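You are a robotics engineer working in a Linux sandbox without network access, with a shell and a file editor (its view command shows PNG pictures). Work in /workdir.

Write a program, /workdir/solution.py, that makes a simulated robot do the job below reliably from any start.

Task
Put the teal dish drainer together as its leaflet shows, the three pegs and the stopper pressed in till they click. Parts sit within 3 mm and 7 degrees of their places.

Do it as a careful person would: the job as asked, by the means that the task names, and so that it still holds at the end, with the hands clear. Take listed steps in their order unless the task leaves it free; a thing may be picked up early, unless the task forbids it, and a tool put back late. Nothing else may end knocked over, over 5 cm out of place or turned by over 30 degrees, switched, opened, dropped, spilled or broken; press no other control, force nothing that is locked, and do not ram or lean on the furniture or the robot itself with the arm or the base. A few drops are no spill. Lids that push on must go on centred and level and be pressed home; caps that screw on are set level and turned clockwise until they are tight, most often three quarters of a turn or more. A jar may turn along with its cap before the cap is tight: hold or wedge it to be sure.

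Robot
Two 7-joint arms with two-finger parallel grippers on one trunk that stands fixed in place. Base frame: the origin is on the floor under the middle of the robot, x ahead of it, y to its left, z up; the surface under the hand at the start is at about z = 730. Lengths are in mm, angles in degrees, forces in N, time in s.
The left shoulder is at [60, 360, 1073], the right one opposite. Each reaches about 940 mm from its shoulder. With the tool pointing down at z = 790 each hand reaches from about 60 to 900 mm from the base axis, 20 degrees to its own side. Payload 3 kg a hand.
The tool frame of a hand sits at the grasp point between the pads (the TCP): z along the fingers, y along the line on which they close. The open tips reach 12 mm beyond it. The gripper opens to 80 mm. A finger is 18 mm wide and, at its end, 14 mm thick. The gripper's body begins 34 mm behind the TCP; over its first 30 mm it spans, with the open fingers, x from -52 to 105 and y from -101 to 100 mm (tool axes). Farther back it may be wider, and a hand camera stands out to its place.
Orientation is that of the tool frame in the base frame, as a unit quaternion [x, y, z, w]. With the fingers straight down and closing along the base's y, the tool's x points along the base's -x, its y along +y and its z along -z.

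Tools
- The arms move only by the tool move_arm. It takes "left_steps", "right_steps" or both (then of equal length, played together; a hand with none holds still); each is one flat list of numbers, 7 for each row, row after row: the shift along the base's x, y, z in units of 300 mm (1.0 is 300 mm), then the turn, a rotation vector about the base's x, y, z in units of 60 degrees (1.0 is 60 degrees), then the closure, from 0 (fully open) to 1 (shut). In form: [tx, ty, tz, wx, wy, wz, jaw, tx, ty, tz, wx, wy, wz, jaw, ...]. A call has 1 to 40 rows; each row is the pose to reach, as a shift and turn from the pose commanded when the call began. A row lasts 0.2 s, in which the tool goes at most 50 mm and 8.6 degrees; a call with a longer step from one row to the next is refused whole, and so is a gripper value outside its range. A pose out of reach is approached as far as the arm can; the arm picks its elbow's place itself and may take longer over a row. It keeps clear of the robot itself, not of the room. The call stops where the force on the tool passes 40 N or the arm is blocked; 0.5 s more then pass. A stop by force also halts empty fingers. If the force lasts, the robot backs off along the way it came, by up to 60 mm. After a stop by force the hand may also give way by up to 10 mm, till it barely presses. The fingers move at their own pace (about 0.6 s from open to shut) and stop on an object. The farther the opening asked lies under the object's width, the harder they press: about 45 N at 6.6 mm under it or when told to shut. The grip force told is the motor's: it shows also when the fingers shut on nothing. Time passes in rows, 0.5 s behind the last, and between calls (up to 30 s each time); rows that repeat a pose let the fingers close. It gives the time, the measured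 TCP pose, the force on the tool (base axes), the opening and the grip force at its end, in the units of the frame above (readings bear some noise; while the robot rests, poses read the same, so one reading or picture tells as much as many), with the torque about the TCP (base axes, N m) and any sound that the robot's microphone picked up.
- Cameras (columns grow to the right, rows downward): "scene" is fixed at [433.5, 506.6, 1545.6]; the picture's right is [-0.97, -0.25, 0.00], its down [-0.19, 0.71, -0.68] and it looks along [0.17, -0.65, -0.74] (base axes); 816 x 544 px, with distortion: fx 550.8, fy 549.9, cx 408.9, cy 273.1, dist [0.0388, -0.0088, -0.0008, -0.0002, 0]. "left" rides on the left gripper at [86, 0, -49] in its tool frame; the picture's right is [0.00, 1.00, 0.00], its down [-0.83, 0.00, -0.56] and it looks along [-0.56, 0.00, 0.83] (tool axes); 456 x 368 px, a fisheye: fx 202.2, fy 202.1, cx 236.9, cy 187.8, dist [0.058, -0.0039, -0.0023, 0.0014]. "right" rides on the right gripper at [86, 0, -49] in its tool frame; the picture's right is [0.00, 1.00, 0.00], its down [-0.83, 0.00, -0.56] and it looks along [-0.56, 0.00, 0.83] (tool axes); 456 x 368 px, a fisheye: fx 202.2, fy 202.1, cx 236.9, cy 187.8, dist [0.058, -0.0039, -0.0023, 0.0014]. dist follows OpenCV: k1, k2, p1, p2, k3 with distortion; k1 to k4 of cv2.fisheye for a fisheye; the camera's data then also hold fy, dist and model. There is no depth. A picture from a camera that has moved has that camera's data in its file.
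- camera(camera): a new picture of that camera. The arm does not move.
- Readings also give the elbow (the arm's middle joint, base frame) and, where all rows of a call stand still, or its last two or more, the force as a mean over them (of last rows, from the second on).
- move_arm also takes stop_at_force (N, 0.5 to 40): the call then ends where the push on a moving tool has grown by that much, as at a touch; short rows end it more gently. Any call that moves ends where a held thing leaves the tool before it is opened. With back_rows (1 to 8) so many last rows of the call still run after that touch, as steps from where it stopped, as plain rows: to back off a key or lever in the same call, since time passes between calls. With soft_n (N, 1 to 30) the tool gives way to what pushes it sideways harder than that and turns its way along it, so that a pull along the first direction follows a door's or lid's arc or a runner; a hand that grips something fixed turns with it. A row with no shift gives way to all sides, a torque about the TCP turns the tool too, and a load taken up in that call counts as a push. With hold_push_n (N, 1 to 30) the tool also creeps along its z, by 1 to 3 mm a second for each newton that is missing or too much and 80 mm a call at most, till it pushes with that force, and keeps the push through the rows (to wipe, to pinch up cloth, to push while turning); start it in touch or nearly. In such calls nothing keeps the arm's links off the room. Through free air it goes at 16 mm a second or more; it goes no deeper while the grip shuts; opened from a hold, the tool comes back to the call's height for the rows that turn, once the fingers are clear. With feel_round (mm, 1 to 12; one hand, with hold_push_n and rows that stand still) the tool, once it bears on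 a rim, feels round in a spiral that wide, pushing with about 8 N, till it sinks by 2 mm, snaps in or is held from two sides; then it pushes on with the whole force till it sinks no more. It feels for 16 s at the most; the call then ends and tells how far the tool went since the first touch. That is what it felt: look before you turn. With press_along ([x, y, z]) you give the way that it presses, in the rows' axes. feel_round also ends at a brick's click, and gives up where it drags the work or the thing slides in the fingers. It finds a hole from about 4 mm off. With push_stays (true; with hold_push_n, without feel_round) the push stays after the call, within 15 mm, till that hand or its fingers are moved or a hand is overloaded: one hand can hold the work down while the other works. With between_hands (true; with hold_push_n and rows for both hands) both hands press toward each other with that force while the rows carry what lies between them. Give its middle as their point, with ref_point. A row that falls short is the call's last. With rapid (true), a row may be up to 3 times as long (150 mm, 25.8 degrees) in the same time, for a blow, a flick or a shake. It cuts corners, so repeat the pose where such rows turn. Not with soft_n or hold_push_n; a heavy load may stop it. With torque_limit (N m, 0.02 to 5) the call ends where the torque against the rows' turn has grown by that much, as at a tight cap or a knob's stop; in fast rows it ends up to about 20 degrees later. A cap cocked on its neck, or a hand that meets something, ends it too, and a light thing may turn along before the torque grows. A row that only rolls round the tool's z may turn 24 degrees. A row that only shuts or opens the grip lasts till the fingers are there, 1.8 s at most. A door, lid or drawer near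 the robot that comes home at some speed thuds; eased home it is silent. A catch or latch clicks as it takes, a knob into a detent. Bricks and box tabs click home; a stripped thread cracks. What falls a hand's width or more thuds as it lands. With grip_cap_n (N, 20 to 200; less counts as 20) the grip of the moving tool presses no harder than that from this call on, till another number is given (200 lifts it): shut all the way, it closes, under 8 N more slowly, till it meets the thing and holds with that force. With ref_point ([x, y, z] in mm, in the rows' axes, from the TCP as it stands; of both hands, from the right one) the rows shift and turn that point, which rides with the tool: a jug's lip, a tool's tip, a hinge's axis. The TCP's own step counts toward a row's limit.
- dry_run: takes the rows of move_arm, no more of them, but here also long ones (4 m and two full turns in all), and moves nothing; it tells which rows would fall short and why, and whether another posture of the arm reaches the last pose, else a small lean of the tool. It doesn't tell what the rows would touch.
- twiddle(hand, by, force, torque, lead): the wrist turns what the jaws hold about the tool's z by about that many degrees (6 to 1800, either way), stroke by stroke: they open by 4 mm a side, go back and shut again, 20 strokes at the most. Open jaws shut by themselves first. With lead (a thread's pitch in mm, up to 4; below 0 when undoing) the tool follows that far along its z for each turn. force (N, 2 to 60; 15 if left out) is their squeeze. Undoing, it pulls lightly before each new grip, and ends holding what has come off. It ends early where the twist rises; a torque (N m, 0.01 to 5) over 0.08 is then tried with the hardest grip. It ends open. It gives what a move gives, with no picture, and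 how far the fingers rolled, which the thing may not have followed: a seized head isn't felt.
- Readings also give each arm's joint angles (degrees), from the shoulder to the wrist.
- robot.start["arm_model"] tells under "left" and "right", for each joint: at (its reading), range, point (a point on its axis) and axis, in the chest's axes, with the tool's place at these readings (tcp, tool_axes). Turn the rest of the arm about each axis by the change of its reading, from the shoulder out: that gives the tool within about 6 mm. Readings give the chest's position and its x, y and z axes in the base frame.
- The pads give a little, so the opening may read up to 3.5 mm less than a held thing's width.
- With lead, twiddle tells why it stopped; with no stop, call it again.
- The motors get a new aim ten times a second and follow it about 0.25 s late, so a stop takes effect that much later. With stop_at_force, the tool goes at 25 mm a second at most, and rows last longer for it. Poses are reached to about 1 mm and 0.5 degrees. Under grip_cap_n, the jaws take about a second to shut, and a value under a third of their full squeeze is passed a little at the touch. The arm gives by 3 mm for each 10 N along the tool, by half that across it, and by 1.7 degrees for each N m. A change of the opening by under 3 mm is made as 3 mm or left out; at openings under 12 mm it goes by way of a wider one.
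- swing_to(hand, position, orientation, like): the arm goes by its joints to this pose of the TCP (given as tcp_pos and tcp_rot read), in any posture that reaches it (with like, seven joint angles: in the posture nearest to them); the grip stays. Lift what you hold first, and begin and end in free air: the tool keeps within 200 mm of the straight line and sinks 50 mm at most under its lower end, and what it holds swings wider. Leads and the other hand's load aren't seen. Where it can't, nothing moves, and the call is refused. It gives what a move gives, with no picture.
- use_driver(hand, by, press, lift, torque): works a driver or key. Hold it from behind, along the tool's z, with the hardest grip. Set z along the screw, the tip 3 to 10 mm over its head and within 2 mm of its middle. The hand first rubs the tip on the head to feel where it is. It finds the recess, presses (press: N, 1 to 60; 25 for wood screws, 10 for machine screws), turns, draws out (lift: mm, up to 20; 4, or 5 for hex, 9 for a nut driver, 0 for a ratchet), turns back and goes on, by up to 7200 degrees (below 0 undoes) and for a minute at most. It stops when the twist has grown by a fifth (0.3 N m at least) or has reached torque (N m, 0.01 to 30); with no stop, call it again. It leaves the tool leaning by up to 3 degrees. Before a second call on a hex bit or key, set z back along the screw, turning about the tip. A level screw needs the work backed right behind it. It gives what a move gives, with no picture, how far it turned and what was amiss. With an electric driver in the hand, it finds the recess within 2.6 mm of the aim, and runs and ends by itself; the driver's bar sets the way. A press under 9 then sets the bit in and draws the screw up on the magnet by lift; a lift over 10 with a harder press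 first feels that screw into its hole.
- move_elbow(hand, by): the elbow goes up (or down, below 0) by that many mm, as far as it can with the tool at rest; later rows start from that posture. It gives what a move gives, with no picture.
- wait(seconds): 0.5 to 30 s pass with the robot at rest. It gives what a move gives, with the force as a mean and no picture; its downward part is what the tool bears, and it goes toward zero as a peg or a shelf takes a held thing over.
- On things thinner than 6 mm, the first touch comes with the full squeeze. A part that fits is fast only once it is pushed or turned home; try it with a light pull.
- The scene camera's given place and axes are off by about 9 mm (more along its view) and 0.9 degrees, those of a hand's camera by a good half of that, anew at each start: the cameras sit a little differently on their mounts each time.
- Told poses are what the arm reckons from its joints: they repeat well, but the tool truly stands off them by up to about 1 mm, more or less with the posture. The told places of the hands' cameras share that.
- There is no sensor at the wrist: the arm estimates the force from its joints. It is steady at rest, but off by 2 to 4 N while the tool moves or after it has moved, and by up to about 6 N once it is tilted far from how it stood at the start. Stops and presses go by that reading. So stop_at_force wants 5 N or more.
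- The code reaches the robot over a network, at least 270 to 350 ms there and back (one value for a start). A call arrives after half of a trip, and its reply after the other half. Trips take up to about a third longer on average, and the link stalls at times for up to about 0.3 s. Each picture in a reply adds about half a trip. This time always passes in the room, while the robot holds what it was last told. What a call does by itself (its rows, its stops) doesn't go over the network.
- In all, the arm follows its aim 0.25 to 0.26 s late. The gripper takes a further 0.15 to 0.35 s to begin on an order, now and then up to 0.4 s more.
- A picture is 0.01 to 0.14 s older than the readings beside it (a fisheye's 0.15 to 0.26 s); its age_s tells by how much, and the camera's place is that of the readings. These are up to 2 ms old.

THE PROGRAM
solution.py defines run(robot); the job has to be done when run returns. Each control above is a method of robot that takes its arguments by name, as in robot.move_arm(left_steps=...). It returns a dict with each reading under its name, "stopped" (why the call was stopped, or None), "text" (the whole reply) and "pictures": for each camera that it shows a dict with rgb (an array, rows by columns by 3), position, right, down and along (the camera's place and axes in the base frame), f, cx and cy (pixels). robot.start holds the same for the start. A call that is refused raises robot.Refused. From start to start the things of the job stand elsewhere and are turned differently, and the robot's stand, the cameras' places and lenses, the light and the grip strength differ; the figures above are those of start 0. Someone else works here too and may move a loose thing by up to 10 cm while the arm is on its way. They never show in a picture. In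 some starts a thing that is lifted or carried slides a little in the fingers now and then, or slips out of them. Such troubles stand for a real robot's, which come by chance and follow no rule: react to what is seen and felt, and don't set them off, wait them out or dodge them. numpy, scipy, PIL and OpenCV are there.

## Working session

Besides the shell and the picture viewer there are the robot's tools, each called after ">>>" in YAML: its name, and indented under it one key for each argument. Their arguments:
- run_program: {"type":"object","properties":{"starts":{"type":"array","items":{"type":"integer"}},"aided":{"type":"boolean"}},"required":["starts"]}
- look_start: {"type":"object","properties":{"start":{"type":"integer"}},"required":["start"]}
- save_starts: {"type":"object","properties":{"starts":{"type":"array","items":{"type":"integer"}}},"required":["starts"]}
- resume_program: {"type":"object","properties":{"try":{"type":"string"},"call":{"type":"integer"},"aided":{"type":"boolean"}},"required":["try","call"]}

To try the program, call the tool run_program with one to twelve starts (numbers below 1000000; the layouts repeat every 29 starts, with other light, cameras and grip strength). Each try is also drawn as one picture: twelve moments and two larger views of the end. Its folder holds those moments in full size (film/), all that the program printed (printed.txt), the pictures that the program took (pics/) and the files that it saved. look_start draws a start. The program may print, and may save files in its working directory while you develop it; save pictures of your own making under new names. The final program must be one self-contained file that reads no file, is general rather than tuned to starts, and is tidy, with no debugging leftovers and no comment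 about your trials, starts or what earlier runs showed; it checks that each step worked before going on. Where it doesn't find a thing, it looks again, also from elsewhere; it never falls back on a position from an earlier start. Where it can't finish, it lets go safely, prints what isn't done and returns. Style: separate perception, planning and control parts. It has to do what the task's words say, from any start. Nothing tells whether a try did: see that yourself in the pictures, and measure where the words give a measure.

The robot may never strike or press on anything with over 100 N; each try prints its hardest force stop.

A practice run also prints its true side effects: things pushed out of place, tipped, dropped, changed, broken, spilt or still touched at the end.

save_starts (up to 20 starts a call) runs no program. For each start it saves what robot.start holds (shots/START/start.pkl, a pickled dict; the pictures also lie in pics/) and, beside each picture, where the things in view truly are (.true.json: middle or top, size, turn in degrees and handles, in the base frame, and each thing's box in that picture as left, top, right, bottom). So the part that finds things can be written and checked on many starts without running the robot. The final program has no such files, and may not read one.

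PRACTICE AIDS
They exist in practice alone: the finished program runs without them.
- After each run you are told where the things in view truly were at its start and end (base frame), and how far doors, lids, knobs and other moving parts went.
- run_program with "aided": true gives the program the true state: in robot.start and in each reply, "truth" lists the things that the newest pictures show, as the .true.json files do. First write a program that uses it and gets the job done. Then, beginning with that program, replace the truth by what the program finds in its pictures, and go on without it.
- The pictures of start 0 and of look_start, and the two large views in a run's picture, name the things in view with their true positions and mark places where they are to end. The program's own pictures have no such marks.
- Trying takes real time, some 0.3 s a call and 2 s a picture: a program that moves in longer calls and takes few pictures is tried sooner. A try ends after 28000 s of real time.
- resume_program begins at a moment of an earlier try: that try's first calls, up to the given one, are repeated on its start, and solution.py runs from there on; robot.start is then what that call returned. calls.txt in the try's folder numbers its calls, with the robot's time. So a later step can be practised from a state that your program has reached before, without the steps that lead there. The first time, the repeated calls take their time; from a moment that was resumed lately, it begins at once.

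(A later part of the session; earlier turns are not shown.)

```bash
cd /workdir && cat src/c_vision.py src/d_world.py
```

```text
# ======================================================================================================
# Perception: cameras, and fitting a shape's edges to pictures
# ======================================================================================================

LENS_CIRCLE = np.radians(60)
EDGE_NOISE = 0.7
WEAKEST_EDGE = 0.025


class Estimate:
    """A pose, with how far it may be off along and about its own axes (mm and degrees)."""

    def __init__(self, pose, shifts=(0, 0, 0), turns=(0, 0, 0)):
        self.pose = pose.copy()
        self.spread = np.concatenate([np.broadcast_to(shifts, 3), np.radians(np.broadcast_to(turns, 3))]) + 1e-7
        self.moved = np.zeros(6)

    def move(self, delta):
        self.pose = self.pose @ nudge(delta)
        self.moved += delta

    def fix(self):
        self.spread[:], self.moved[:] = 1e-7, 0


def hidden(eye, points, bodies, grow):
    """Which of the points lie in or behind one of the (shape, pose) bodies, as seen from the eye."""
    result = np.zeros(len(points), bool)
    for shape, pose in bodies:
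        back = inverse(pose)
        result |= shape.hides(carry(back, eye), carry(back, points), grow)
    return result


class View:
    """A picture from a hand's camera. Its true place is the told one, corrected by the camera's mount
    and by the slack of the arm's own reckoning."""

    def __init__(self, picture, mount, hands):
        self.picture, self.mount, self.hands = picture, mount, hands
        axes = np.column_stack([picture[name] for name in ("right", "down", "along")])
        self.told = frame(picture["position"], Rotation.from_matrix(axes).as_matrix())
        self.slack = Estimate(np.eye(4))
        self.rgb = cv2.GaussianBlur(picture["rgb"].astype(np.float32), (0, 0), 0.7)

    @property
    def pose(self):
        return self.told @ self.mount.pose @ self.slack.pose

    @property
    def eye(self):
        return self.pose[:3, 3]

    def pixels(self, local):
        """Where points, given in the camera's frame, appear."""
        data = self.picture
        off_axis = np.hypot(local[..., 0], local[..., 1]) + 1e-9
        angle = np.arctan2(off_axis, local[..., 2])
        scale = angle * np.polyval([*data["dist"][::-1], 1], angle ** 2) / off_axis
        return local[..., :2] * scale[..., None] * [data["f"], data["fy"]] + [data["cx"], data["cy"]]

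    def project(self, points):
        return self.pixels(carry(inverse(self.pose), points))

    def sees(self, points, blockers=(), hand_margin=1.5):
        """Which points are in the picture and hidden neither by a hand nor by a (shape, pose) blocker."""
        local = carry(inverse(self.pose), points)
        at = self.pixels(local)
        height, width = self.rgb.shape[:2]
        seen = (unit(local)[:, 2] > np.cos(LENS_CIRCLE)) & (at > 3).all(1) & (at < [width - 4, height - 4]).all(1)
        for bodies, grow in ((self.hands, hand_margin), (blockers, 0.7)):
            seen[seen] = ~hidden(self.eye, points[seen], bodies, grow)
        return seen

    @cached_property
    def teal(self):
        red, green, blue = np.moveaxis(self.rgb, -1, 0)
        return np.clip((np.minimum(green, blue * 1.2) - red) / (green + 15) * 4, 0, 1)

    @cached_property
    def warmth(self):
        """How much redder each pixel is than the wood of the table."""
        warmth = np.log((self.rgb[..., 0] + 6) / (self.rgb[..., 2] + 6))
        return warmth - np.median(np.append(warmth[(warmth > 0.35) & (warmth < 1)], np.float32(0.6)))

    @cached_property
    def grey(self):
        return np.clip((-0.12 - self.warmth) / 0.14, 0, 1) * (1 - self.teal)

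    @cached_property
    def orange(self):
        return np.clip((self.warmth - 0.15) / 0.25, 0, 1)

    @cached_property
    def foreign(self):
        return np.maximum(self.grey + self.teal, self.orange)

    @cached_property
    def slopes(self):
        """Products of the colour's slopes along rows and columns, relative to the brightness."""
        smooth = cv2.GaussianBlur(self.rgb, (0, 0), 0.8)
        scale = 8 * (cv2.GaussianBlur(smooth, (0, 0), 3).mean(2, keepdims=True) + 20)
        dx, dy = cv2.Sobel(smooth, -1, 1, 0) / scale, cv2.Sobel(smooth, -1, 0, 1) / scale
        return np.dstack([(dx * dx).sum(2), 2 * (dx * dy).sum(2), (dy * dy).sum(2)])


def look_up(image, at, method=cv2.INTER_LINEAR):
    """The image's values at an array of pixel places (rows by columns by 2)."""
    return cv2.remap(image, at.astype(np.float32), None, method, borderMode=cv2.BORDER_REPLICATE)


class Sighting:
    """One shape in one view. Its pose is `place`, in the frame `carrier` if a hand holds it."""

    def __init__(self, view, shape, place, blockers=(), carrier=np.eye(4), hand_margin=1.5):
        self.view, self.shape, self.place = view, shape, place
        self.blockers, self.carrier, self.hand_margin = blockers, carrier, hand_margin
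        self.select()

    @property
    def to_camera(self):
        return inverse(self.view.pose) @ self.carrier @ self.place.pose

    def select(self):
        pose = self.carrier @ self.place.pose
        samples = self.shape.shown(carry(inverse(pose), self.view.eye))
        samples = samples[self.view.sees(carry(pose, samples[:, :3]), self.blockers, self.hand_margin)]
        self.points, self.tangents = samples[:, :3], samples[:, 3:6]

    def project(self):
        """The samples' pixels and edge normals, and how the pixels move with the camera and the shape."""
        relative = self.to_camera
        local = carry(relative, self.points)
        at = self.view.pixels(local)
        slope = (self.view.pixels(local[:, None] + 0.01 * np.eye(3)) - at[:, None]).transpose(0, 2, 1) / 0.01
        own_slope = slope @ relative[:3, :3]
        tangent = unit(np.einsum("nik,nk->ni", own_slope, self.tangents))
        by_camera = -np.concatenate([slope, np.cross(local[:, None], slope)], 2)
        by_shape = np.concatenate([own_slope, np.cross(self.points[:, None], own_slope)], 2)
        return at, tangent[:, ::-1] * [1, -1], by_camera, by_shape

    def match(self, reach, layer="rgb"):
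        """Finds, within `reach` pixels across each sample, the edge that the picture shows."""
        at, self.normals = self.project()[:2]
        steps = np.arange(-reach - 1, reach + 1.01, 0.5)
        line = at[:, None] + steps[:, None] * self.normals[:, None]
        aside = self.normals[:, None, ::-1] * [0.7, -0.7]
        image = getattr(self.view, layer)
        colour = sum(look_up(image, line + k * aside, cv2.INTER_CUBIC) for k in (-1, 0, 1)) / 3
        if layer == "rgb":
            rise = np.linalg.norm(colour[:, 2:] - colour[:, :-2], axis=2) / (colour.mean((1, 2)) + 20)[:, None]
        else:
            rise = np.abs(colour[:, 2:] - colour[:, :-2])
        before, here, after, steps = rise[:, :-2], rise[:, 1:-1], rise[:, 2:], steps[2:-2]
        merit = here * (here >= after) * (here > before) * np.exp(-(steps / reach) ** 2)
        best = np.arange(len(at)), merit.argmax(1)
        bend = np.minimum(before[best] - 2 * here[best] + after[best], -1e-9)
        self.offsets = steps[best[1]] + 0.25 * np.clip((before[best] - after[best]) / bend, -1, 1)
        self.found = at + self.offsets[:, None] * self.normals
        strength = here[best] * (merit[best] > 0)
        self.weights = np.clip(strength / WEAKEST_EDGE - 1, 0, 3) / 3


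def fit(sightings, reaches=(3, 2, 1.5), layer="rgb"):
    """Moves the shapes, mounts and slacks, each within its spread, till the edges lie on the pictures'."""
    unknowns = list({id(e): e for s in sightings for e in (s.place, s.view.mount, s.view.slack)}.values())
    span = {id(e): slice(6 * k, 6 * k + 6) for k, e in enumerate(unknowns)}
    spread = np.concatenate([e.spread for e in unknowns])
    for reach in reaches:
        for sighting in sightings:
            sighting.select()
        active = [s for s in sightings if len(s.points)]
        for sighting in active:
            sighting.match(reach, layer)
        for tolerance in (0.5 * reach, 0.3 * reach, 0.3 * reach):
            normal = np.eye(len(spread))
            pull = -np.concatenate([e.moved for e in unknowns]) / spread
            for s in active:
                at, _, by_camera, by_shape = s.project()
                miss = ((s.found - at) * s.normals).sum(1)
                weight = s.weights / (1 + (miss / tolerance) ** 2) / max(EDGE_NOISE, tolerance) ** 2
                columns = np.r_[span[id(s.place)], span[id(s.view.mount)], span[id(s.view.slack)]]
                rows = np.einsum("ni,nik->nk", s.normals, np.concatenate([by_shape, by_camera, by_camera], 2))
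                rows = rows * spread[columns]
                normal[np.ix_(columns, columns)] += rows.T @ (rows * weight[:, None])
                pull[columns] += rows.T @ (weight * miss)
            delta = np.linalg.solve(normal, pull) * spread
            for estimate in unknowns:
                estimate.move(delta[span[id(estimate)]])
    return support(sightings)


def support(sightings):
    """The share of the shapes' edges that the pictures bear out."""
    shares = []
    for sighting in sightings:
        if len(sighting.points):
            sighting.match(2.5)
            shares.append(np.sqrt(sighting.weights) * np.exp(-(sighting.offsets / 1.0) ** 2))
    shares = np.concatenate(shares + [np.zeros(8)])
    return float(shares.mean())


def search(sightings, deltas):
    """Moves the sightings' common shape by the one of the small changes that brings most edges to bear."""
    turns = Rotation.from_rotvec(deltas[:, 3:]).as_matrix()
    every = slice(None, None, max(1, sum(len(s.points) for s in sightings) // 400))
    merit = np.zeros(len(deltas))
    for sighting in (s for s in sightings if len(s.points)):
        normals = sighting.project()[1][every]
        across = np.column_stack([normals[:, 0] ** 2, normals.prod(1), normals[:, 1] ** 2])
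        for batch in np.array_split(np.arange(len(deltas)), len(deltas) // 400 + 1):
            points = sighting.points[every] @ turns[batch].transpose(0, 2, 1) + deltas[batch, None, :3]
            slopes = look_up(sighting.view.slopes, sighting.view.pixels(carry(sighting.to_camera, points)))
            strength = np.sqrt(np.maximum(2 * (slopes * across).sum(2) - slopes[..., 0] - slopes[..., 2], 0))
            merit[batch] += (strength / (strength + 0.06)).sum(1)
    sightings[0].place.move(deltas[merit.argmax()])


def changes(**ranges):
    """All combinations of small changes; each of x, y, z, rx, ry, rz is given as (limit, steps to either side)."""
    axes = []
    for name in ("x", "y", "z", "rx", "ry", "rz"):
        limit, steps = ranges.get(name, (0, 0))
        values = np.unique(np.linspace(-limit, limit, 2 * steps + 1))
        axes.append(np.radians(values) if name[0] == "r" else values)
    return grid(*axes)


# ======================================================================================================
# Perception: finding things on the table, and keeping track of them
# ======================================================================================================

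TABLE = 730.0
CELL = 2.0
AREA_X, AREA_Y = np.arange(330, 1050, CELL), np.arange(-640, 512, CELL)
SURE = 0.42
NOWHERE = shift(-1000)


@dataclass(eq=False)
class Thing:
    """A thing in the room. One that stands in another, its host, has its place in the host's frame."""
    kind: Kind
    place: np.ndarray
    host: "Thing" = None
    seat: np.ndarray = None     # where it belongs in its host, once it is built in

    @property
    def pose(self):
        return self.host.pose @ self.place if self.host else self.place

    @property
    def root(self):
        """The thing on the table that it stands in, or itself."""
        return self.host.root if self.host else self

    @property
    def body(self):
        return self.kind.shape, self.pose


class Chart:
    """Several views laid over each other on level planes. What truly lies in a plane coincides there."""

    def __init__(self, views, blockers=()):
        self.views, self.blockers, self.layers = views, blockers, {}

    def layer(self, name, height):
        if (name, height) not in self.layers:
            points = grid(AREA_X, AREA_Y, [TABLE + height]).reshape(len(AREA_X), len(AREA_Y), 3)
            sparse = points[2::4, 2::4].reshape(-1, 3)
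            total, weights = 0, 0.15
            for view in self.views:
                rays = view.eye - sparse
                weight = view.sees(sparse, self.blockers, 6) * unit(rays)[:, 2] * 300 ** 2 / (rays * rays).sum(1)
                weight = np.kron(np.minimum(weight, 1).reshape(len(AREA_X) // 4, -1), np.ones((4, 4)))
                at = view.project(points)
                total = total + weight * (self.edges(view, at) if name == "edges" else look_up(getattr(view, name), at))
                weights = weights + weight
            self.layers[name, height] = (total / weights).astype(np.complex64 if name == "edges" else np.float32)
        return self.layers[name, height]

    @staticmethod
    def edges(view, at):
        """Edge strength and direction, as complex numbers with twice the direction's angle."""
        image = cv2.GaussianBlur(look_up(view.rgb, at), (0, 0), 0.6)
        scale = 8 * (cv2.GaussianBlur(image, (0, 0), 2).mean(2, keepdims=True) + 20)
        squared = (((cv2.Sobel(image, -1, 0, 1) + 1j * cv2.Sobel(image, -1, 1, 0)) / scale) ** 2).sum(2)
        return squared / (np.abs(squared) + 0.05 ** 2)

    def guesses(self, shape, cues, yaws, count):
        """The level poses at which the shape's outlines and sections match the layers best."""
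        stencils = [stencil(shape, *cue) for cue in cues]
        spectra = [fft.fft2(self.layer(*cue).astype(np.complex64)) for cue in cues]
        best, best_yaw = np.full(spectra[0].shape, -9.0), np.zeros(spectra[0].shape)
        step = np.degrees(2 * CELL / max(np.abs(places).max() for places, _ in stencils))
        for yaw in np.arange(yaws[0], yaws[1] + 0.1, step):
            spin, product = np.exp(1j * np.radians(yaw)), 0
            for (name, _), (places, weights), spectrum in zip(cues, stencils, spectra):
                kernel, cells = np.zeros_like(spectrum), np.round(places * spin / CELL)
                np.add.at(kernel, (cells.real.astype(int), cells.imag.astype(int)),
                          weights * (spin ** 2 if name == "edges" else 1))
                product = product + spectrum * fft.fft2(kernel).conj()
            merit = fft.ifft2(product).real
            best_yaw[merit > best] = yaw
            best = np.maximum(best, merit)
        peaks = np.argwhere(best == ndimage.maximum_filter(best, 11))
        peaks = peaks[np.argsort(-best[tuple(peaks.T)])][:count]
        return [level(AREA_X[i], AREA_Y[j], TABLE, best_yaw[i, j]) for i, j in peaks]


def stencil(shape, layer, height):
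    """Places (as complex numbers) and weights that pick the shape out of a chart's layer."""
    if layer == "edges":
        rows = shape.samples[(np.abs(shape.samples[:, 2] - height) < 0.1) & (np.abs(shape.samples[:, 5]) < 0.01)]
        return rows[:, :2] @ [1, 1j], -(rows[:, 3:5] @ [1, 1j]) ** 2 / len(rows)
    xs, ys = (np.arange(-limit, limit + 1) for limit in np.abs(shape.corners[:, :2]).max(0).round() + 14)
    places = grid(xs, ys)
    distance = ndimage.distance_transform_edt(~shape.section(places, height).reshape(len(xs), -1)).ravel()
    inside, around = distance == 0, (distance > 4) & (distance < 12)
    return (places @ [1, 1j])[inside | around], (inside / inside.sum() - around / around.sum())[inside | around]


def settle(views, shape, pose, blockers=(), within=6, round_thing=False):
    """Fits a level shape that lies within some mm of the given pose. Gives its pose and its support."""
    degrees = 0 if round_thing else min(20, np.degrees(within / np.abs(shape.corners[:, :2]).max()))
    place = Estimate(pose, (30, 30, 0.3), (0, 0, 3 * degrees))
    sightings = [Sighting(view, shape, place, blockers) for view in views]
    steps = min(8, round(within / 1.5))
    search(sightings, changes(x=(within, steps), y=(within, steps), rz=(degrees, steps)))
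    borne = fit(sightings, (3, 2, 1.5))
    return place.pose, borne


def ribs_across(views, pose, carrier=np.eye(4)):
    """The cup's pose, turned by a quarter if need be so that its ribs stand on its x axis."""
    def borne(candidate):
        walls = [(CUP.shape, carrier @ candidate)]
        return support([Sighting(view, RIBS, Estimate(candidate), walls, carrier) for view in views])
    return max((pose, pose @ turn("z", 90)), key=borne)


def calibrate(views, guess):
    """Fits the base and the cameras' mounts together. Gives the base's pose and its support in each view."""
    place = Estimate(guess, (30, 30, 2), (0.05, 0.05, 10))
    fit([Sighting(view, BASE_OUTLINE, place, hand_margin=8) for view in views], (20, 12, 8, 4), "teal")
    either_way = [Estimate(place.pose @ turn("z", yaw), (5, 5, 2), (0.05, 0.05, 3)) for yaw in (0, 180)]
    place = max(either_way, key=lambda way: support([Sighting(view, BASE.shape, way) for view in views]))
    for view in views:
        view.slack = Estimate(np.eye(4), 0.3, 0.05)
    sightings = [Sighting(view, BASE.shape, place) for view in views]
    fit(sightings, (4, 3, 2, 1.5, 1.5))
    for view in views:
        view.slack.fix()
        view.mount.fix()
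    return place.pose, [support([sighting]) for sighting in sightings if len(sighting.points) > 150]


class World:
    """What the robot believes to stand on the table."""

    def __init__(self):
        self.things = []
        self.clutter = np.zeros((len(AREA_X), len(AREA_Y)))

    def all(self, kind):
        return [thing for thing in self.things if thing.kind is kind]

    @property
    def base(self):
        return self.all(BASE)[0]

    def riders(self, host):
        direct = [thing for thing in self.things if thing.host is host]
        return direct + [rider for thing in direct for rider in self.riders(thing)]

    def bodies(self, without=()):
        return [thing.body for thing in self.things if thing not in without]

    def whole(self, host):
        """The shape of a thing with all that stands in it."""
        shape = Shape().join(host.kind.shape, np.eye(4))
        for rider in self.riders(host):
            shape.join(rider.kind.shape, inverse(host.pose) @ rider.pose)
        return shape

    def track(self, thing, views, within=6, blockers=()):
        """Corrects the pose of a free-standing thing from new views. Tells whether it is there."""
        others = self.bodies([thing] + self.riders(thing)) + list(blockers)
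        pose, borne = settle(views, self.whole(thing), thing.pose, others, within, thing.kind.period == 0)
        DEBUG.append(("track " + thing.kind.name, round(borne, 2), inverse(thing.place) @ pose))
        if borne > SURE:
            thing.place = pose
        return borne > SURE

    def locate(self, thing, chart):
        """Searches the whole table for a free-standing thing. Tells whether it is there."""
        kind, riders, shape = thing.kind, self.riders(thing), self.whole(thing)
        others = self.bodies([thing] + riders)
        cues = [cue for cue in kind.cues if cue[0] == "edges" or cue[1] < shape.corners[:, 2].max()]
        guesses = chart.guesses(shape, cues, (0, 360 if len(riders) > 1 else kind.period), 5)
        if kind is BASE:
            guesses = [guesses[0], guesses[0] @ turn("z", 180)]
        if thing.place[2, 3]:
            guesses.append(thing.place)
        found = [settle(chart.views, shape, guess, others, 5, kind.period == 0) for guess in guesses]
        pose, borne = max(found, key=lambda pair: pair[1])
        DEBUG.append((kind.name, [round(b, 2) for _, b in found], pose))
        if borne > kind.sure:
            thing.place = ribs_across(chart.views, pose) if kind is CUP else pose
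        return borne > kind.sure

    def locate_leaflet(self, chart):
        """Finds the leaflet by the strip along its foot. If it isn't found, it counts as clutter."""
        guesses = chart.guesses(leaflet_foot_shape(), LEAFLET.cues, (-125, -55), 3)
        found = [settle(chart.views, LEAFLET.shape, guess, self.bodies(), 8) for guess in guesses]
        pose, borne = max(found, key=lambda pair: pair[1])
        DEBUG.append(("leaflet", [round(b, 2) for _, b in found], pose))
        if borne > LEAFLET.sure:
            self.things.append(Thing(LEAFLET, pose))

    def measure_clutter(self, views):
        """How high things may stand that are no part of the kit: up to where some view sees past them."""
        known = np.zeros(self.clutter.shape, np.uint8)
        for shape, pose in self.bodies():
            cells = (carry(pose, shape.corners)[:, 1::-1] - [AREA_Y[0], AREA_X[0]]) / CELL
            cv2.fillConvexPoly(known, cv2.convexHull(cells.round().astype(np.int32)), 1)
        unknown = ndimage.distance_transform_edt(1 - known) * CELL > 14
        chart, standing = Chart(views, self.bodies()), unknown
        self.clutter[:] = 0
        for height, top in itertools.pairwise((3, 14, 28, 44, 62, 85, 115, 150, 270)):
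            filled = ndimage.binary_opening(chart.layer("foreign", height) > 0.5)
            standing = ndimage.binary_dilation(standing, iterations=2) & filled & unknown
            self.clutter[standing] = top

    def stock(self):
        """Enters the loose things that the kit comes with, so far without places."""
        for kind in LOOSE_KINDS:
            for _ in range(kind.count):
                thing = Thing(kind, NOWHERE)
                self.things += [thing] + [Thing(part, place, thing) for part, place in kind.riders]

    def refit(self, part, views, blockers=()):
        """Measures how a part stands in its host. Gives its place there and its support."""
        shifts, turns = (2, 2, 3), (2, 2, 2 if part.kind.period else 0)
        place = Estimate(part.place, shifts, turns)
        others = self.bodies([part]) + list(blockers)
        borne = fit([Sighting(view, part.kind.shape, place, others, part.host.pose) for view in views])
        return place.pose, borne

    def register(self, host, views, blockers):
        """Fits a host closely to the first view, and the other views to the host."""
        root, others = host.root, self.bodies([host.root] + self.riders(host.root)) + list(blockers)
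        place = Estimate(root.pose, (2, 2, 0.6), (0.12, 0.12, 1))
        for view in views[1:]:
            view.slack = Estimate(np.eye(4), 1.0, 0.15)
        riders = [rider.body for rider in self.riders(root)]
        fit([Sighting(view, root.kind.shape, place, others + riders) for view in views], (2, 1.5))
        for view in views[1:]:
            view.slack.fix()
        root.place = place.pose
        if host is not root:
            place = Estimate(host.place, (1, 1, 0.3), (0.2, 0.2, 1.5))
            shape = Shape().join(host.kind.shape, np.eye(4)).join(RIBS, np.eye(4))
            others = self.bodies([host]) + list(blockers)
            fit([Sighting(view, shape, place, others, root.pose) for view in views], (2, 1.5))
            host.place = place.pose

    def held_pose(self, part, grip, tool, views):
        """Measures how a part sits between the fingers: it can slide along their faces and turn between
        them. Gives the tool's pose in the part's frame, and the support."""
        shape = Shape().join(part.kind.shape, inverse(grip))
        others, found = self.bodies([part]), []
        for reach in (0, 1):
            place = Estimate(np.eye(4), (10, 0.4, 12), (0.5, 8, 0.5))
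            sightings = [Sighting(view, shape, place, others, tool, 0.7) for view in views]
            if reach:
                search(sightings, changes(x=(10, 6), z=(21, 12), ry=(12, 7)))
            found.append((fit(sightings, (4, 3, 2, 1.5)) - 0.01 * reach, grip @ inverse(place.pose)))
        borne, grip = max(found, key=lambda pair: pair[0])
        DEBUG.append(("held", [round(b, 2) for b, _ in found], grip))
        return grip, borne


DEBUG = []
```

```bash
cd /workdir && cat src/f_rig.py src/g_job.py
```

```text
# ======================================================================================================
# Control: the arms, grippers and cameras
# ======================================================================================================

class Trouble(Exception):
    """Something is not as it was expected to be."""


class Rig:
    """The robot, commanded in poses. Each move starts from the pose that the arm tells, so that what it
    fell short by before is made good."""

    def __init__(self, robot):
        self.robot, self.readings = robot, robot.start
        self.mounts = {side: Estimate(np.eye(4), 6, 0.6) for side in SIDES}
        self.openings = {side: self.width(side) for side in SIDES}
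        self.heard = ""

    def pose(self, side):
        return frame(self.readings[f"{side}_tcp_pos"], Rotation.from_quat(self.readings[f"{side}_tcp_rot"]).as_matrix())

    def width(self, side):
        return self.readings[f"{side}_grip_width"]

    def spheres(self, side):
        return arm_spheres(side, self.pose(side))

    def look(self, side):
        picture = self.robot.camera(camera=side)["pictures"][side]
        hands = [(hand_shape(round(self.width(hand)), hand == side), self.pose(hand)) for hand in SIDES]
        return View(picture, self.mounts[side], hands)

    def rows(self, side, poses):
        here, jaw = self.pose(side), np.clip(1 - self.openings[side] / 80, 0, 1)
        rows = [[*(pose - here)[:3, 3] / 300, *rotation_between(here, pose) / 60, jaw] for pose in poses]
        return {f"{side}_steps": [float(value) for row in rows for value in row]}

    def play(self, side, poses, **options):
        """Runs through the poses, one a row. Tells why the arm was stopped, if it was."""
        for start in range(0, len(poses), 22):
            self.readings = self.robot.move_arm(**self.rows(side, poses[start:start + 22]), **options)
            self.heard += str(self.readings.get("heard") or "")
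            if self.readings["stopped"]:
                return self.readings["stopped"]
        return None

    def path(self, side, corners, stride):
        """The rows along straight moves from corner to corner, with a pause at each."""
        poses = []
        for start, goal in itertools.pairwise([self.pose(side)] + list(corners)):
            if gap(start, goal) > 0.01 or not poses:
                poses += glide(side, start, goal, stride) + [goal]
        return poses

    def move(self, side, corners, stride=42.0):
        """Moves through free air."""
        stopped = self.play(side, self.path(side, corners, stride))
        if stopped or gap(self.pose(side), corners[-1]) > 6:
            raise Trouble(f"the {side} arm did not get through: {stopped or 'it fell short'}")

    def feel(self, side, goal, stride=5.0, force=7.0):
        """Moves slowly toward a pose. Tells whether the tool met something before it."""
        start = self.pose(side)
        lined_up = at_height(goal, start[2, 3]) if gap(at_height(goal, start[2, 3]), start) < 3 else start
        return bool(self.play(side, glide(side, lined_up, goal, stride) + [goal], stop_at_force=force))

    def press(self, side, force, poses=None):
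        """Pushes straight down with a force, where the tool is or along some poses."""
        return self.play(side, poses or [self.pose(side)] * 8, hold_push_n=force, press_along=[0, 0, -1])

    def jaws(self, side, opening):
        """Opens to a width, or shuts with full force at 0."""
        if opening != self.openings[side]:
            self.openings[side] = opening
            self.play(side, [self.pose(side)] * 5)

    def reaches(self, side, poses):
        """Asks the robot whether the arm could go through the poses."""
        picked = [poses[k] for k in np.unique(np.linspace(0, len(poses) - 1, 40).round().astype(int))]
        try:
            return "every row is in reach" in self.robot.dry_run(**self.rows(side, picked))["text"]
        except self.robot.Refused:
            return False


# ======================================================================================================
# Control: the job
# ======================================================================================================

OVERVIEW = ((520, 180, 970), (600, 400, 970), (770, 330, 960), (780, 70, 950))
AROUND_BASE = ((65, 10, 220), (0, 25, 260), (0, -20, 200), (-75, 10, 220), (-150, 0, 220))    # yaw, lean, distance
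LOWEST_LOOK = 880.0
HOVER = 12.0
PROBES = ((0, 0), (0, 0), (0, 0.8), (0, -0.8), (0.9, 0), (-0.9, 0), (1, 1.3), (-1, -1.3), (-1, 1.3), (1, -1.3))
AWKWARD = 7.5
TRIES = 4


@dataclass
class Load:
    """A part in a hand, and where it came from."""
    side: str
    part: Thing
    grip: np.ndarray
    origin: Thing


class Assembly:
    def __init__(self, robot):
        self.rig, self.world, self.load = Rig(robot), World(), None

    # ---- Looking round

    def tour(self, stations):
        """Takes a picture at each of the poses that `stations` gives for a side, with one hand after the other."""
        views = []
        for side in SIDES:
            self.rig.jaws(side, 80)
            for pose in stations(side):
                if np.isfinite(strain(side, pose)):
                    self.rig.move(side, [pose])
                    views.append(self.rig.look(side))
            self.rig.move(side, [rest_pose(side)])
        return views

    def survey(self):
        """Looks at the whole table and finds out anew where everything is."""
        world = self.world
        for side in SIDES:
            self.rest(side)
        views = self.tour(lambda side: [tool_pose((x, y * SIDES[side], z)) for x, y, z in OVERVIEW])
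        guess = Chart(views).guesses(BASE.shape, BASE.cues, (0, 180), 1)[0]

        def around_base(side):
            poses = [aimed(guess[:3, 3], yaw * SIDES[side], lean, distance) for yaw, lean, distance in AROUND_BASE]
            return [at_height(pose, max(pose[2, 3], LOWEST_LOOK)) for pose in poses]

        views += self.tour(around_base)
        if not world.things:
            pose, borne = calibrate(views, guess)
            DEBUG.append(("calibrate", np.round(borne, 2), pose))
            if min(borne, default=0) < BASE.sure:
                self.rig.mounts = {side: Estimate(np.eye(4), 6, 0.6) for side in SIDES}
                raise Trouble("the pictures of the base do not agree")
            world.things.append(Thing(BASE, pose))
            world.stock()
        chart = Chart(views)
        for thing in [thing for thing in world.things if thing.host is None and thing.kind is not LEAFLET]:
            if not world.locate(thing, chart) and not world.riders(thing):
                thing.place = NOWHERE
        if not world.all(LEAFLET):
            world.locate_leaflet(chart)
        world.measure_clutter(views)

    # ---- Moving about

    def way(self, side, start, goal, relief, opening, load=None):
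        points = carry(inverse(load.grip), load.part.kind.shape.skin) if load else None
        return route(side, start, goal, relief, opening, self.rig.spheres(other(side)), points)

    def travel(self, side, goal):
        """Takes a hand up, across and down to a pose, clear of everything. Gives the last stretch unmade."""
        load = self.load if self.load and self.load.side == side else None
        corners = self.way(side, self.rig.pose(side), goal, Relief(self.world), self.rig.width(side), load)
        if corners is None:
            raise Trouble(f"the {side} hand has no free way")
        self.rig.move(side, corners[:-1], 30 if load else 42)

    def rest(self, side):
        here = self.rig.pose(side)
        if gap(here, rest_pose(side)) > 5:
            corners = self.world.things and self.way(side, here, rest_pose(side), Relief(self.world), self.rig.width(side))
            self.rig.move(side, corners or [at_height(here, max(here[2, 3], LOWEST_LOOK + 30)), rest_pose(side)])

    def descend(self, side, goal, what):
        if gap(self.rig.pose(side), goal) > 1 and self.rig.feel(side, goal):
            raise Trouble(f"the {side} hand met something on its way down to the {what}")

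    def come_over(self, side, part, tool, opening):
        """Brings a hand over a part, looks whether it is still there, and comes down to the pose `tool` in its frame."""
        rig = self.rig
        top = carry(part.pose, part.kind.shape.corners)[:, 2].max()
        rig.openings[side] = opening
        self.travel(side, at_height(part.pose @ tool, top + 50))
        self.descend(side, at_height(part.pose @ tool, top + 50), part.kind.name)
        if not self.world.track(part.root, [rig.look(side)]):
            raise Trouble(f"the {part.kind.name} is not where it was")
        rig.move(side, [at_height(part.pose @ tool, top + 22)], 15)

    # ---- Taking and setting down

    def holds(self):
        return abs(self.rig.width(self.load.side) - self.load.part.kind.handling.width + 0.8) < 1.9

    def take(self, transfer):
        side, part, rig = transfer.side, transfer.part, self.rig
        self.come_over(side, part, transfer.grip, transfer.opening)
        self.descend(side, part.pose @ transfer.grip, part.kind.name)
        rig.jaws(side, 0)
        self.load = Load(side, part, transfer.grip, copy.copy(part))
        if not self.holds():
            self.load = None
            rig.jaws(side, transfer.opening)
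            raise Trouble(f"the fingers did not close on the {part.kind.name}")
        part.host, part.place = None, NOWHERE
        rig.move(side, [raised(rig.pose(side), 26)], 7)

    def post_observer(self, pose):
        """Brings the free hand to where it sees the held part, at a pose, from the side. Tells whether it did."""
        side, relief = other(self.load.side), Relief(self.world)
        kind, holder = self.load.part.kind, pose @ self.load.grip
        self.rig.openings[side] = 80
        for goal in viewpoints(side, kind, pose, holder, self.world, relief)[:8]:
            corners = self.way(side, self.rig.pose(side), goal, relief, 80)
            if corners and self.rig.reaches(side, self.rig.path(side, corners, 42)):
                self.rig.move(side, corners)
                return True
        return False

    def measure(self, host, observed):
        """Measures the held part and what it is to go into, in the same pictures."""
        load, world, rig = self.load, self.world, self.rig
        if not self.holds():
            raise Trouble(f"the {load.part.kind.name} slipped out of the fingers")
        tool = rig.pose(load.side)
        views = [rig.look(side) for side in (load.side, other(load.side))[:1 + observed]]
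        held = [(load.part.kind.shape, tool @ inverse(load.grip))]
        if host and not world.track(host.root, views, blockers=held):
            raise Trouble(f"the {host.root.kind.name} is not where it was")
        if host:
            world.register(host, views, held)
        grip, borne = world.held_pose(load.part, load.grip, tool, views)
        if borne > SURE:
            load.grip = grip

    def set_down(self, host, goal, entry, observe=True):
        """Brings the held part to its place `goal` in a host, or on the table, and feels it in."""
        load, rig = self.load, self.rig
        side, name = load.side, load.part.kind.name

        def tool_at(height, probe=(0, 0)):
            return raised(host.pose @ goal if host else goal, height) @ shift(*probe) @ load.grip

        def height_left():
            return rig.pose(side)[2, 3] - tool_at(0)[2, 3]

        self.travel(side, tool_at(entry + HOVER))
        if rig.feel(side, tool_at(entry + HOVER)):
            rig.move(side, [raised(rig.pose(side), HOVER)], 7)
        observed = observe and self.post_observer(rig.pose(side) @ inverse(load.grip))
        for probe in PROBES:
            self.measure(host, observed)
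            for height in (entry + 7, entry + 2.5):
                rig.move(side, [tool_at(height, probe)], 6)
            if not rig.feel(side, tool_at(max(entry - 9, -2), probe), 1.6, 6) and entry > 7:
                rig.feel(side, tool_at(-2, probe), 2.0 if entry < 20 else 4.0, 8)
            DEBUG.append(("touch", (round(height_left(), 1), (rig.pose(side) - tool_at(0, probe))[:2, 3].round(1)), np.eye(4)))
            if height_left() < max(entry - 2.5, 3) or load.part.kind.handling.clicks and height_left() < entry - 0.8:
                rig.press(side, 10)
                if height_left() < 3:
                    return
            rig.move(side, [raised(rig.pose(side), entry + HOVER - height_left())], 7)
        raise Trouble(f"the {name} does not go in")

    def click_in(self):
        """Presses the held part home. Tells whether it clicked."""
        for force in (20, 30, 30):
            if "snap" not in self.rig.heard:
                self.rig.press(self.load.side, force)
        return "snap" in self.rig.heard

    def let_go(self, host, place):
        load, rig = self.load, self.rig
        rig.jaws(load.side, load.part.kind.handling.release)
        load.part.host, load.part.place, self.load = host, place, None
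        top = carry(load.part.pose, load.part.kind.shape.corners)[:, 2].max()
        rig.move(load.side, [at_height(rig.pose(load.side), top + 20), at_height(rig.pose(load.side), top + 65)], 12)

    def drag(self, plan):
        rig, side, rail = self.rig, plan.side, plan.part
        self.come_over(side, rail, plan.touch, DRAG_OPENING)
        if not rig.feel(side, raised(rail.pose @ plan.touch, -4), 2, 5) or gap(rig.pose(side), rail.pose @ plan.touch) > 3:
            raise Trouble("the fingertips did not land on the rail")
        rig.press(side, 8)
        stopped = rig.press(side, 8, [pose @ plan.touch for pose in slide(rail.pose, plan.goal, 7) + [plan.goal] * 2])
        rail.place = plan.goal
        rig.move(side, [raised(rig.pose(side), 50)], 12)
        if stopped or not self.world.track(rail, [rig.look(side)], 14):
            raise Trouble("the rail did not follow the fingers")

    # ---- The steps

    def choose(self, options, host):
        """The first of the transfers that the arm can carry out from where it is."""
        for transfer in options[:25]:
            side, part = transfer.side, transfer.part
            taking, setting = part.pose @ transfer.grip, host.pose @ transfer.goal @ transfer.grip
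            if self.rig.pose(other(side))[1, 3] * SIDES[side] > -400:
                self.rest(other(side))
            there = self.way(side, self.rig.pose(side), taking, Relief(self.world), transfer.opening)
            back = there and self.way(side, taking, setting, Relief(self.world, [part]), part.kind.handling.width,
                                      Load(side, part, transfer.grip, part))
            if back and self.rig.reaches(side, self.rig.path(side, there + back, 42)):
                return transfer
        return None

    def bring_nearer(self, rails):
        """Slides one of the rails to where it is easier to take. Tells whether it did."""
        for plan in drags(self.world, rails)[:10]:
            self.rest(other(plan.side))
            start = plan.part.pose @ plan.touch
            there = self.way(plan.side, self.rig.pose(plan.side), start, Relief(self.world), DRAG_OPENING)
            if there and self.rig.reaches(plan.side, self.rig.path(plan.side, there + [plan.goal @ plan.touch], 42)):
                self.drag(plan)
                return True
        return False

    def build_in(self, kind, host, seat):
        world, rig = self.world, self.rig
        parts = [part for part in world.all(kind) if part.seat is None and part.pose[2, 3]]
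        if not parts:
            raise Trouble(f"no {kind.name} is to be seen")
        options = transfers(world, parts, host, seat)
        if kind is RAIL and (not options or options[0].cost > AWKWARD) and self.bring_nearer(parts):
            options = transfers(world, parts, host, seat)
        transfer = self.choose(options, host)
        if transfer is None:
            raise Trouble(f"no hand can get at the {kind.name}")
        DEBUG.append(("plan", (kind.name, transfer.side, round(transfer.cost, 1), options.index(transfer)), transfer.grip))
        self.take(transfer)
        rig.heard = ""
        self.set_down(host, transfer.goal, kind.handling.entry)
        if kind.handling.clicks and not self.click_in():
            raise Trouble(f"the {kind.name} did not click")
        part = transfer.part
        self.let_go(host, transfer.goal)
        views = [rig.look(transfer.side)]
        world.track(host.root, views)
        place, borne = world.refit(part, views)
        DEBUG.append(("placed", round(borne, 2), inverse(transfer.goal) @ place))
        part.seat = seat
        if kind is CUP:
            part.place = place
        self.rest(other(transfer.side))

    def recover(self):
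        """Puts back what a hand still holds, and looks at everything again."""
        load = self.load
        if load and self.holds():
            self.rest(other(load.side))
            self.set_down(load.origin.host, load.origin.place, 18 if load.origin.host else 0, False)
            self.let_go(load.origin.host, load.origin.place)
        self.load = None
        self.survey()

    def run(self):
        self.survey()
        for kind, host_kind, seats in STEPS:
            if kind is DIVIDER:
                seats = sorted(seats, key=lambda seat: -(self.world.base.pose @ seat)[1, 3])
            for seat in seats:
                for _ in range(2):
                    try:
                        self.build_in(kind, self.world.all(host_kind)[0], seat)
                        break
                    except Trouble as trouble:
                        print("Trouble:", trouble)
                        self.recover()
                else:
                    return
        for side in SIDES:
            self.rest(side)


def run(robot):
    Assembly(robot).run()
```

```bash
cd /workdir && cat dev/harness.py dev/sol_dev.py dev/tools.py dev/t_plan.py dev/t_world.py build.py py
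```

```text
"""dev wrapper: records all replies (for offline replay) and prints DEBUG entries to dbg.txt"""
import sys,pickle,traceback,time,glob,resource; sys.path.insert(0,'/workdir/dev')
import numpy as np, cv2, drainer
cv2.setNumThreads(1)
np.set_printoptions(precision=1,suppress=True,linewidth=200)
class Log(list):
    def __init__(s,out): s.out=out; s.n=0; s.t=0
    def append(s,e):
        p=e[2]; r=np.degrees(cv2.Rodrigues(p[:3,:3].copy())[0].ravel())
        if e[0] in('plan','held'): r=np.degrees(cv2.Rodrigues((p@drainer.DOWN)[:3,:3].copy())[0].ravel())
        s.say(f'{e[0]} {e[1]} '+('' if e[0]=='touch' else f'{p[:3,3]} {r}'))
    def say(s,t): print(f'{s.n:4} {s.t:5.0f}s {t}'.replace('np.float64','').replace('np.int64',''),file=s.out,flush=True)
class Rec:
    def __init__(s,robot,log): s.r=robot; s.start=robot.start; s.Refused=robot.Refused; s.f=open('rec.pkl','wb'); s.log=log; pickle.dump(('start',{},dict(robot.start,pictures=None)),s.f)
    def __getattr__(s,name):
        def call(**kw):
            s.log.n+=1
            try: o=getattr(s.r,name)(**kw)
            except s.Refused as e: pickle.dump((name,kw,str(e)),s.f); s.log.say(f'REFUSED {name} {e}'); raise
            k=dict(o); k['pictures']={c:dict(p,rgb=cv2.imencode('.png',p['rgb'])[1]) for c,p in (o.get('pictures') or {}).items()}
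            pickle.dump((name,kw,k),s.f); s.f.flush(); note(s.log,name,kw,o); return o
        return call
def note(log,name,kw,o):
    log.t=o.get('time_s',log.t)
    if o.get('heard'): log.say('heard '+str(o['heard']))
    if o.get('stopped') and 'as much as was asked' not in o['stopped']: log.say('STOP '+o['stopped'][:150])
    if name=='dry_run' and 'every row is in' not in o['text']: log.say('DRY '+o['text'][:200])
def run(robot):
    log=drainer.DEBUG=Log(open('dbg.txt','w'))
    def pr(*a): print(f'{log.n} {log.t:.0f}s',*a); log.say('PRINT '+' '.join(map(str,a)))
    drainer.print=pr
    try: drainer.run(Rec(robot,log))
    except Exception: log.say(traceback.format_exc()); print(traceback.format_exc()[-500:])
    log.say(f'cpu {time.process_time():.0f} mem {resource.getrusage(0).ru_maxrss//1024}')
class Done(BaseException): pass
def records(run):
    f=open(run+'/rec.pkl','rb')
    while True:
        try: yield pickle.load(f)
        except EOFError: return
class Replay:
    class Refused(Exception): pass
    def __init__(s,run,log,until=1e9): s.L=list(records(run)); s.start=s.L[0][2]; s.log=log; s.until=until
    def __getattr__(s,name):
        def call(**kw):
            s.log.n+=1
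            if s.log.n>=len(s.L) or s.log.n>s.until: raise Done()
            n,k,o=s.L[s.log.n]
            if n!=name: print('DIVERGED',s.log.n,n,name); raise Done()
            if isinstance(o,str): raise s.Refused(o)
            o=dict(o,pictures={c:dict(p,rgb=cv2.imdecode(p['rgb'],1)) for c,p in o['pictures'].items()}); note(s.log,name,kw,o); return o
        return call
def replay(run,until=1e9,out=sys.stdout):
    log=drainer.DEBUG=Log(out); A=drainer.Assembly(Replay(run,log,until))
    try: A.run()
    except Done: pass
    return A
import os, sys
os.environ['OMP_NUM_THREADS'] = os.environ['OPENBLAS_NUM_THREADS'] = '1'
sys.path.insert(0, '/workdir/dev')
from harness import run
import sys,pickle,time; sys.path.insert(0,'/workdir/dev')
from drainer import *
np.set_printoptions(precision=2,suppress=True,linewidth=160)
def toolpose(st,h): return frame(st[h+'_tcp_pos'],Rotation.from_quat(st[h+'_tcp_rot']).as_matrix())
def survey(run):
    L=pickle.load(open(run+'/log.pkl','rb')); M={h:Estimate(np.eye(4),5,.6) for h in('left','right')}; V=[]; th={}
    for l in L:
        for t in l['truth'] or []: th[(t['name'],tuple(t['centre']))]=t
        if l['cam']=='scene': continue
        h=l['cam']; v=View(l['pic'],M[h],[(hand_shape(round(l["state"][h+"_grip_width"]),True),toolpose(l['state'],h))]); v.tag=l['tag']; v.side=h; V.append(v)
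    return V,M,list(th.values())
def tpose(t): return level(t['centre'][0],t['centre'][1],t['foot_top_z'][0],t['yaw'])
def show(view,sightings=(),sc=3,crop=True,pad=30):
    im=view.picture['rgb'][:,:,::-1].astype(float); im=(255*(im/np.percentile(im,99.8)).clip(0,1)**.8).astype(np.uint8)
    im=cv2.resize(im,None,fx=sc,fy=sc,interpolation=cv2.INTER_CUBIC); Q=[]
    for s in sightings:
        s.select()
        if not len(s.points): continue
        s.match(2.5); q=(s.project()[0]+.5)*sc-.5; Q.append(q)
        for u,w,o in zip(q,s.weights,s.offsets): cv2.circle(im,(int(u[0]*8),int(u[1]*8)),8,(0,255,0) if w>.1 and abs(o)<.8 else (0,0,255),-1,cv2.LINE_AA,3)
    if crop and Q:
        q=np.vstack(Q); a=np.maximum(q.min(0)-pad,0).astype(int); b=(q.max(0)+pad).astype(int); im=im[a[1]:b[1],a[0]:b[0]]
    return im[::-1,::-1].copy()
def tile(ims,W=1600):
    rows=[];cur=[];x=0
    for im in ims:
        if x+im.shape[1]>W and cur: rows.append(cur);cur=[];x=0
        cur.append(im[:,:W]);x+=im.shape[1]
    rows.append(cur); out=[]
    for r in rows:
        h=max(i.shape[0] for i in r); o=np.zeros((h,W,3),np.uint8); x=0
        for i in r: o[:i.shape[0],x:x+i.shape[1]]=i; x+=i.shape[1]
        out.append(o)
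    return np.vstack(out)
def calibrated(run):
    V,M,T=survey(run)
    tb=[t for t in T if t['name']=='drainer base'][0]
    B=Estimate(tpose(tb),(20,20,2),(.05,.05,10))
    fit([Sighting(v,BASE_OUTLINE,B,hand_margin=8) for v in V],(20,12,8,4),'teal')
    for v in V: v.slack=Estimate(np.eye(4),.3,.05)
    fit([Sighting(v,BASE.shape,B) for v in V],(3,2,1.5,1.5))
    for v in V: v.slack=Estimate(v.slack.pose)
    for h in M: M[h].spread[:]=1e-7; M[h].moved[:]=0
    return V,M,T,B
def ortho(v,pose,xs,ys,z,res=.25):
    X=np.arange(xs[0],xs[1],res);Y=np.arange(ys[1],ys[0],-res)
    P=np.dstack([*np.meshgrid(X,Y),np.full((len(Y),len(X)),z)])
    im=look_up(v.picture['rgb'].astype(np.float32),v.project(carry(pose,P)),cv2.INTER_CUBIC)
    return (255*(im/np.percentile(im,99.8)).clip(0,1)**.8).astype(np.uint8)[:,:,::-1].copy()
def build_world(run):
    V,M,T=survey(run); W=World()
    g=Chart([v for v in V if v.tag=='over']).guesses(BASE.shape,BASE.cues,(0,180),1)[0]
    p,b=calibrate(V,g); W.things.append(Thing(BASE,p)); ch=Chart(V)
    for k in LOOSE_KINDS:
        for _ in range(k.count):
            t=Thing(k,level(0,0,0)); W.things+=[t]+[Thing(a,p,t) for a,p in k.riders]; W.locate(t,ch)
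    W.locate_leaflet(ch); W.measure_clutter(V)
    return W,T,b
def dump_world(W,f): pickle.dump(([(t.kind.name,t.place,W.things.index(t.host) if t.host else None) for t in W.things],W.clutter),open(f,'wb'))
KINDS={k.name:k for k in list(globals().values()) if isinstance(k,Kind)}
def load_world(f):
    L,c=pickle.load(open(f,'rb')); W=World(); W.clutter=c
    W.things=[Thing(KINDS[n],p) for n,p,h in L]
    for t,(n,p,h) in zip(W.things,L): t.host=None if h is None else W.things[h]
    return W
from tools import *
import sys
for s in map(int,sys.argv[1:]):
    W=load_world(f'worlds/{s}.pkl'); o=f'{s}: '; t0=time.time()
    for kind,hk,seats in STEPS:
        seats=list(seats); host=W.all(hk)[0]
        while seats:
            parts=[t for t in W.all(kind) if t.seat is None]
            tr=transfers(W,parts,host,seats[0])
            if kind is RAIL and (not tr or tr[0].cost>AWKWARD):
                t1=time.time(); d=drags(W,parts); o+=f'[was {tr[0].cost if tr else 99:.1f} {time.time()-t1:.0f}s '
                if d: d=d[0]; o+=f'DRAG {d.side[0]}{d.cost:.1f} {d.part.pose[:2,3].round()}->{d.goal[:2,3].round()} l{tilt_of(d.touch@DOWN):.0f}'; d.part.place=d.goal; tr=transfers(W,parts,host,seats[0])
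                o+='] '
            if tr:
                t=tr[0]; p=t.part; g=t.grip; lean=tilt_of(g@DOWN); oth=other(t.side); hov=raised(host.pose@t.goal,kind.handling.entry+HOVER)
                r=route(t.side,p.pose@g,hov@g,Relief(W,[p]),p.kind.handling.width,arm_spheres(oth,rest_pose(oth)),carry(inverse(g),kind.shape.skin))
                p.host,p.place=None,NOWHERE; vp=viewpoints(oth,kind,hov,hov@g,W,Relief(W))
                if t.cost>4.5 or r is None or not vp: o+=f"{kind.name[:3]} {t.side[0]}{t.cost:.1f}"+(f"/l{lean:.0f}" if lean>1 else '')+(f"/o{g[0,3]:.0f}" if g[0,3] else '')+(' NOROUTE' if r is None else '')+('' if vp else ' NOVIEW')+' '
                goal=t.goal
            else: p=parts[0]; goal=seats[0]; o+=f'{kind.name[:3]} NONE{p.pose[:2,3].round()} '
            p.host,p.place,p.seat=host,goal,seats.pop(0)
    print(o,round(time.time()-t0),flush=True)
from tools import *
for s in range(100,110):
    t0=time.time(); W,T,b=build_world(f'runs/008_start{s}'); dump_world(W,f'worlds/{s%29}.pkl')
    tb=[t for t in T if t['name']=='drainer base'][0]
    print(s,round(gap(W.base.pose,tpose(tb)),1),round(wrap(yaw_of(W.base.pose)-tb['yaw']),1),round(min(b),2),DEBUG[-1][1],DEBUG[-1][2][:3,3],[t['centre'] for t in T if 'leaf' in t['name']],round(time.time()-t0))
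import glob,sys
txt=''.join(open(f).read() for f in sorted(glob.glob('/workdir/src/*.py')))
open('/workdir/dev/drainer.py','w').write(txt.rstrip()+'\n')
if 'final' in sys.argv: open('/workdir/solution.py','w').write(txt.rstrip()+'\n')
#!/bin/bash
cd /workdir; PYTHONPATH=/workdir/dev:$PYTHONPATH exec python3 "$@"
```

```bash
cd /workdir && python3 build.py && cp dev/sol_dev.py solution.py && time ./py dev/t_world.py 2>&1 | tail -12
```

```text
100 1.0 0.3 0.83 [0.72, 0.46, 0.4] [855.1  -83.59 731.59] [[948.0, -79.0, 863.0]] 23
101 0.8 -0.1 0.81 [0.8, 0.18, 0.18] [934.27 -30.08 731.4 ] [] 22
102 0.8 -0.6 0.84 [0.77, 0.41, 0.48] [883.54  68.36 731.3 ] [] 23
103 0.5 -0.5 0.86 [0.79, 0.27, 0.23] [884.48 -30.47 730.91] [[979.0, -30.0, 863.0]] 24
104 1.0 0.3 0.82 [0.74, 0.19, 0.26] [873.78 -45.11 731.45] [[968.0, -45.0, 863.0]] 23
105 0.6 -0.0 0.8 [0.78, 0.32, 0.15] [879.63 -62.48 731.08] [[975.0, -61.0, 863.0]] 24
106 1.4 -0.4 0.78 [0.77, 0.34, 0.34] [883.11 -42.05 730.49] [[978.0, -39.0, 863.0]] 25
107 1.3 0.4 0.84 [0.76, 0.48, 0.22] [884.05  20.27 730.68] [[979.0, 20.0, 863.0]] 24
108 1.4 0.0 0.77 [0.81, 0.21, 0.1] [932.71  19.73 730.99] [[1029.0, 20.0, 863.0]] 23
109 0.9 0.1 0.81 [0.74, 0.4, 0.15] [884.77 -29.89 731.53] [[979.0, -30.0, 863.0]] 24
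real	3m55.578s
user	4m0.747s
sys	0m3.837s
```

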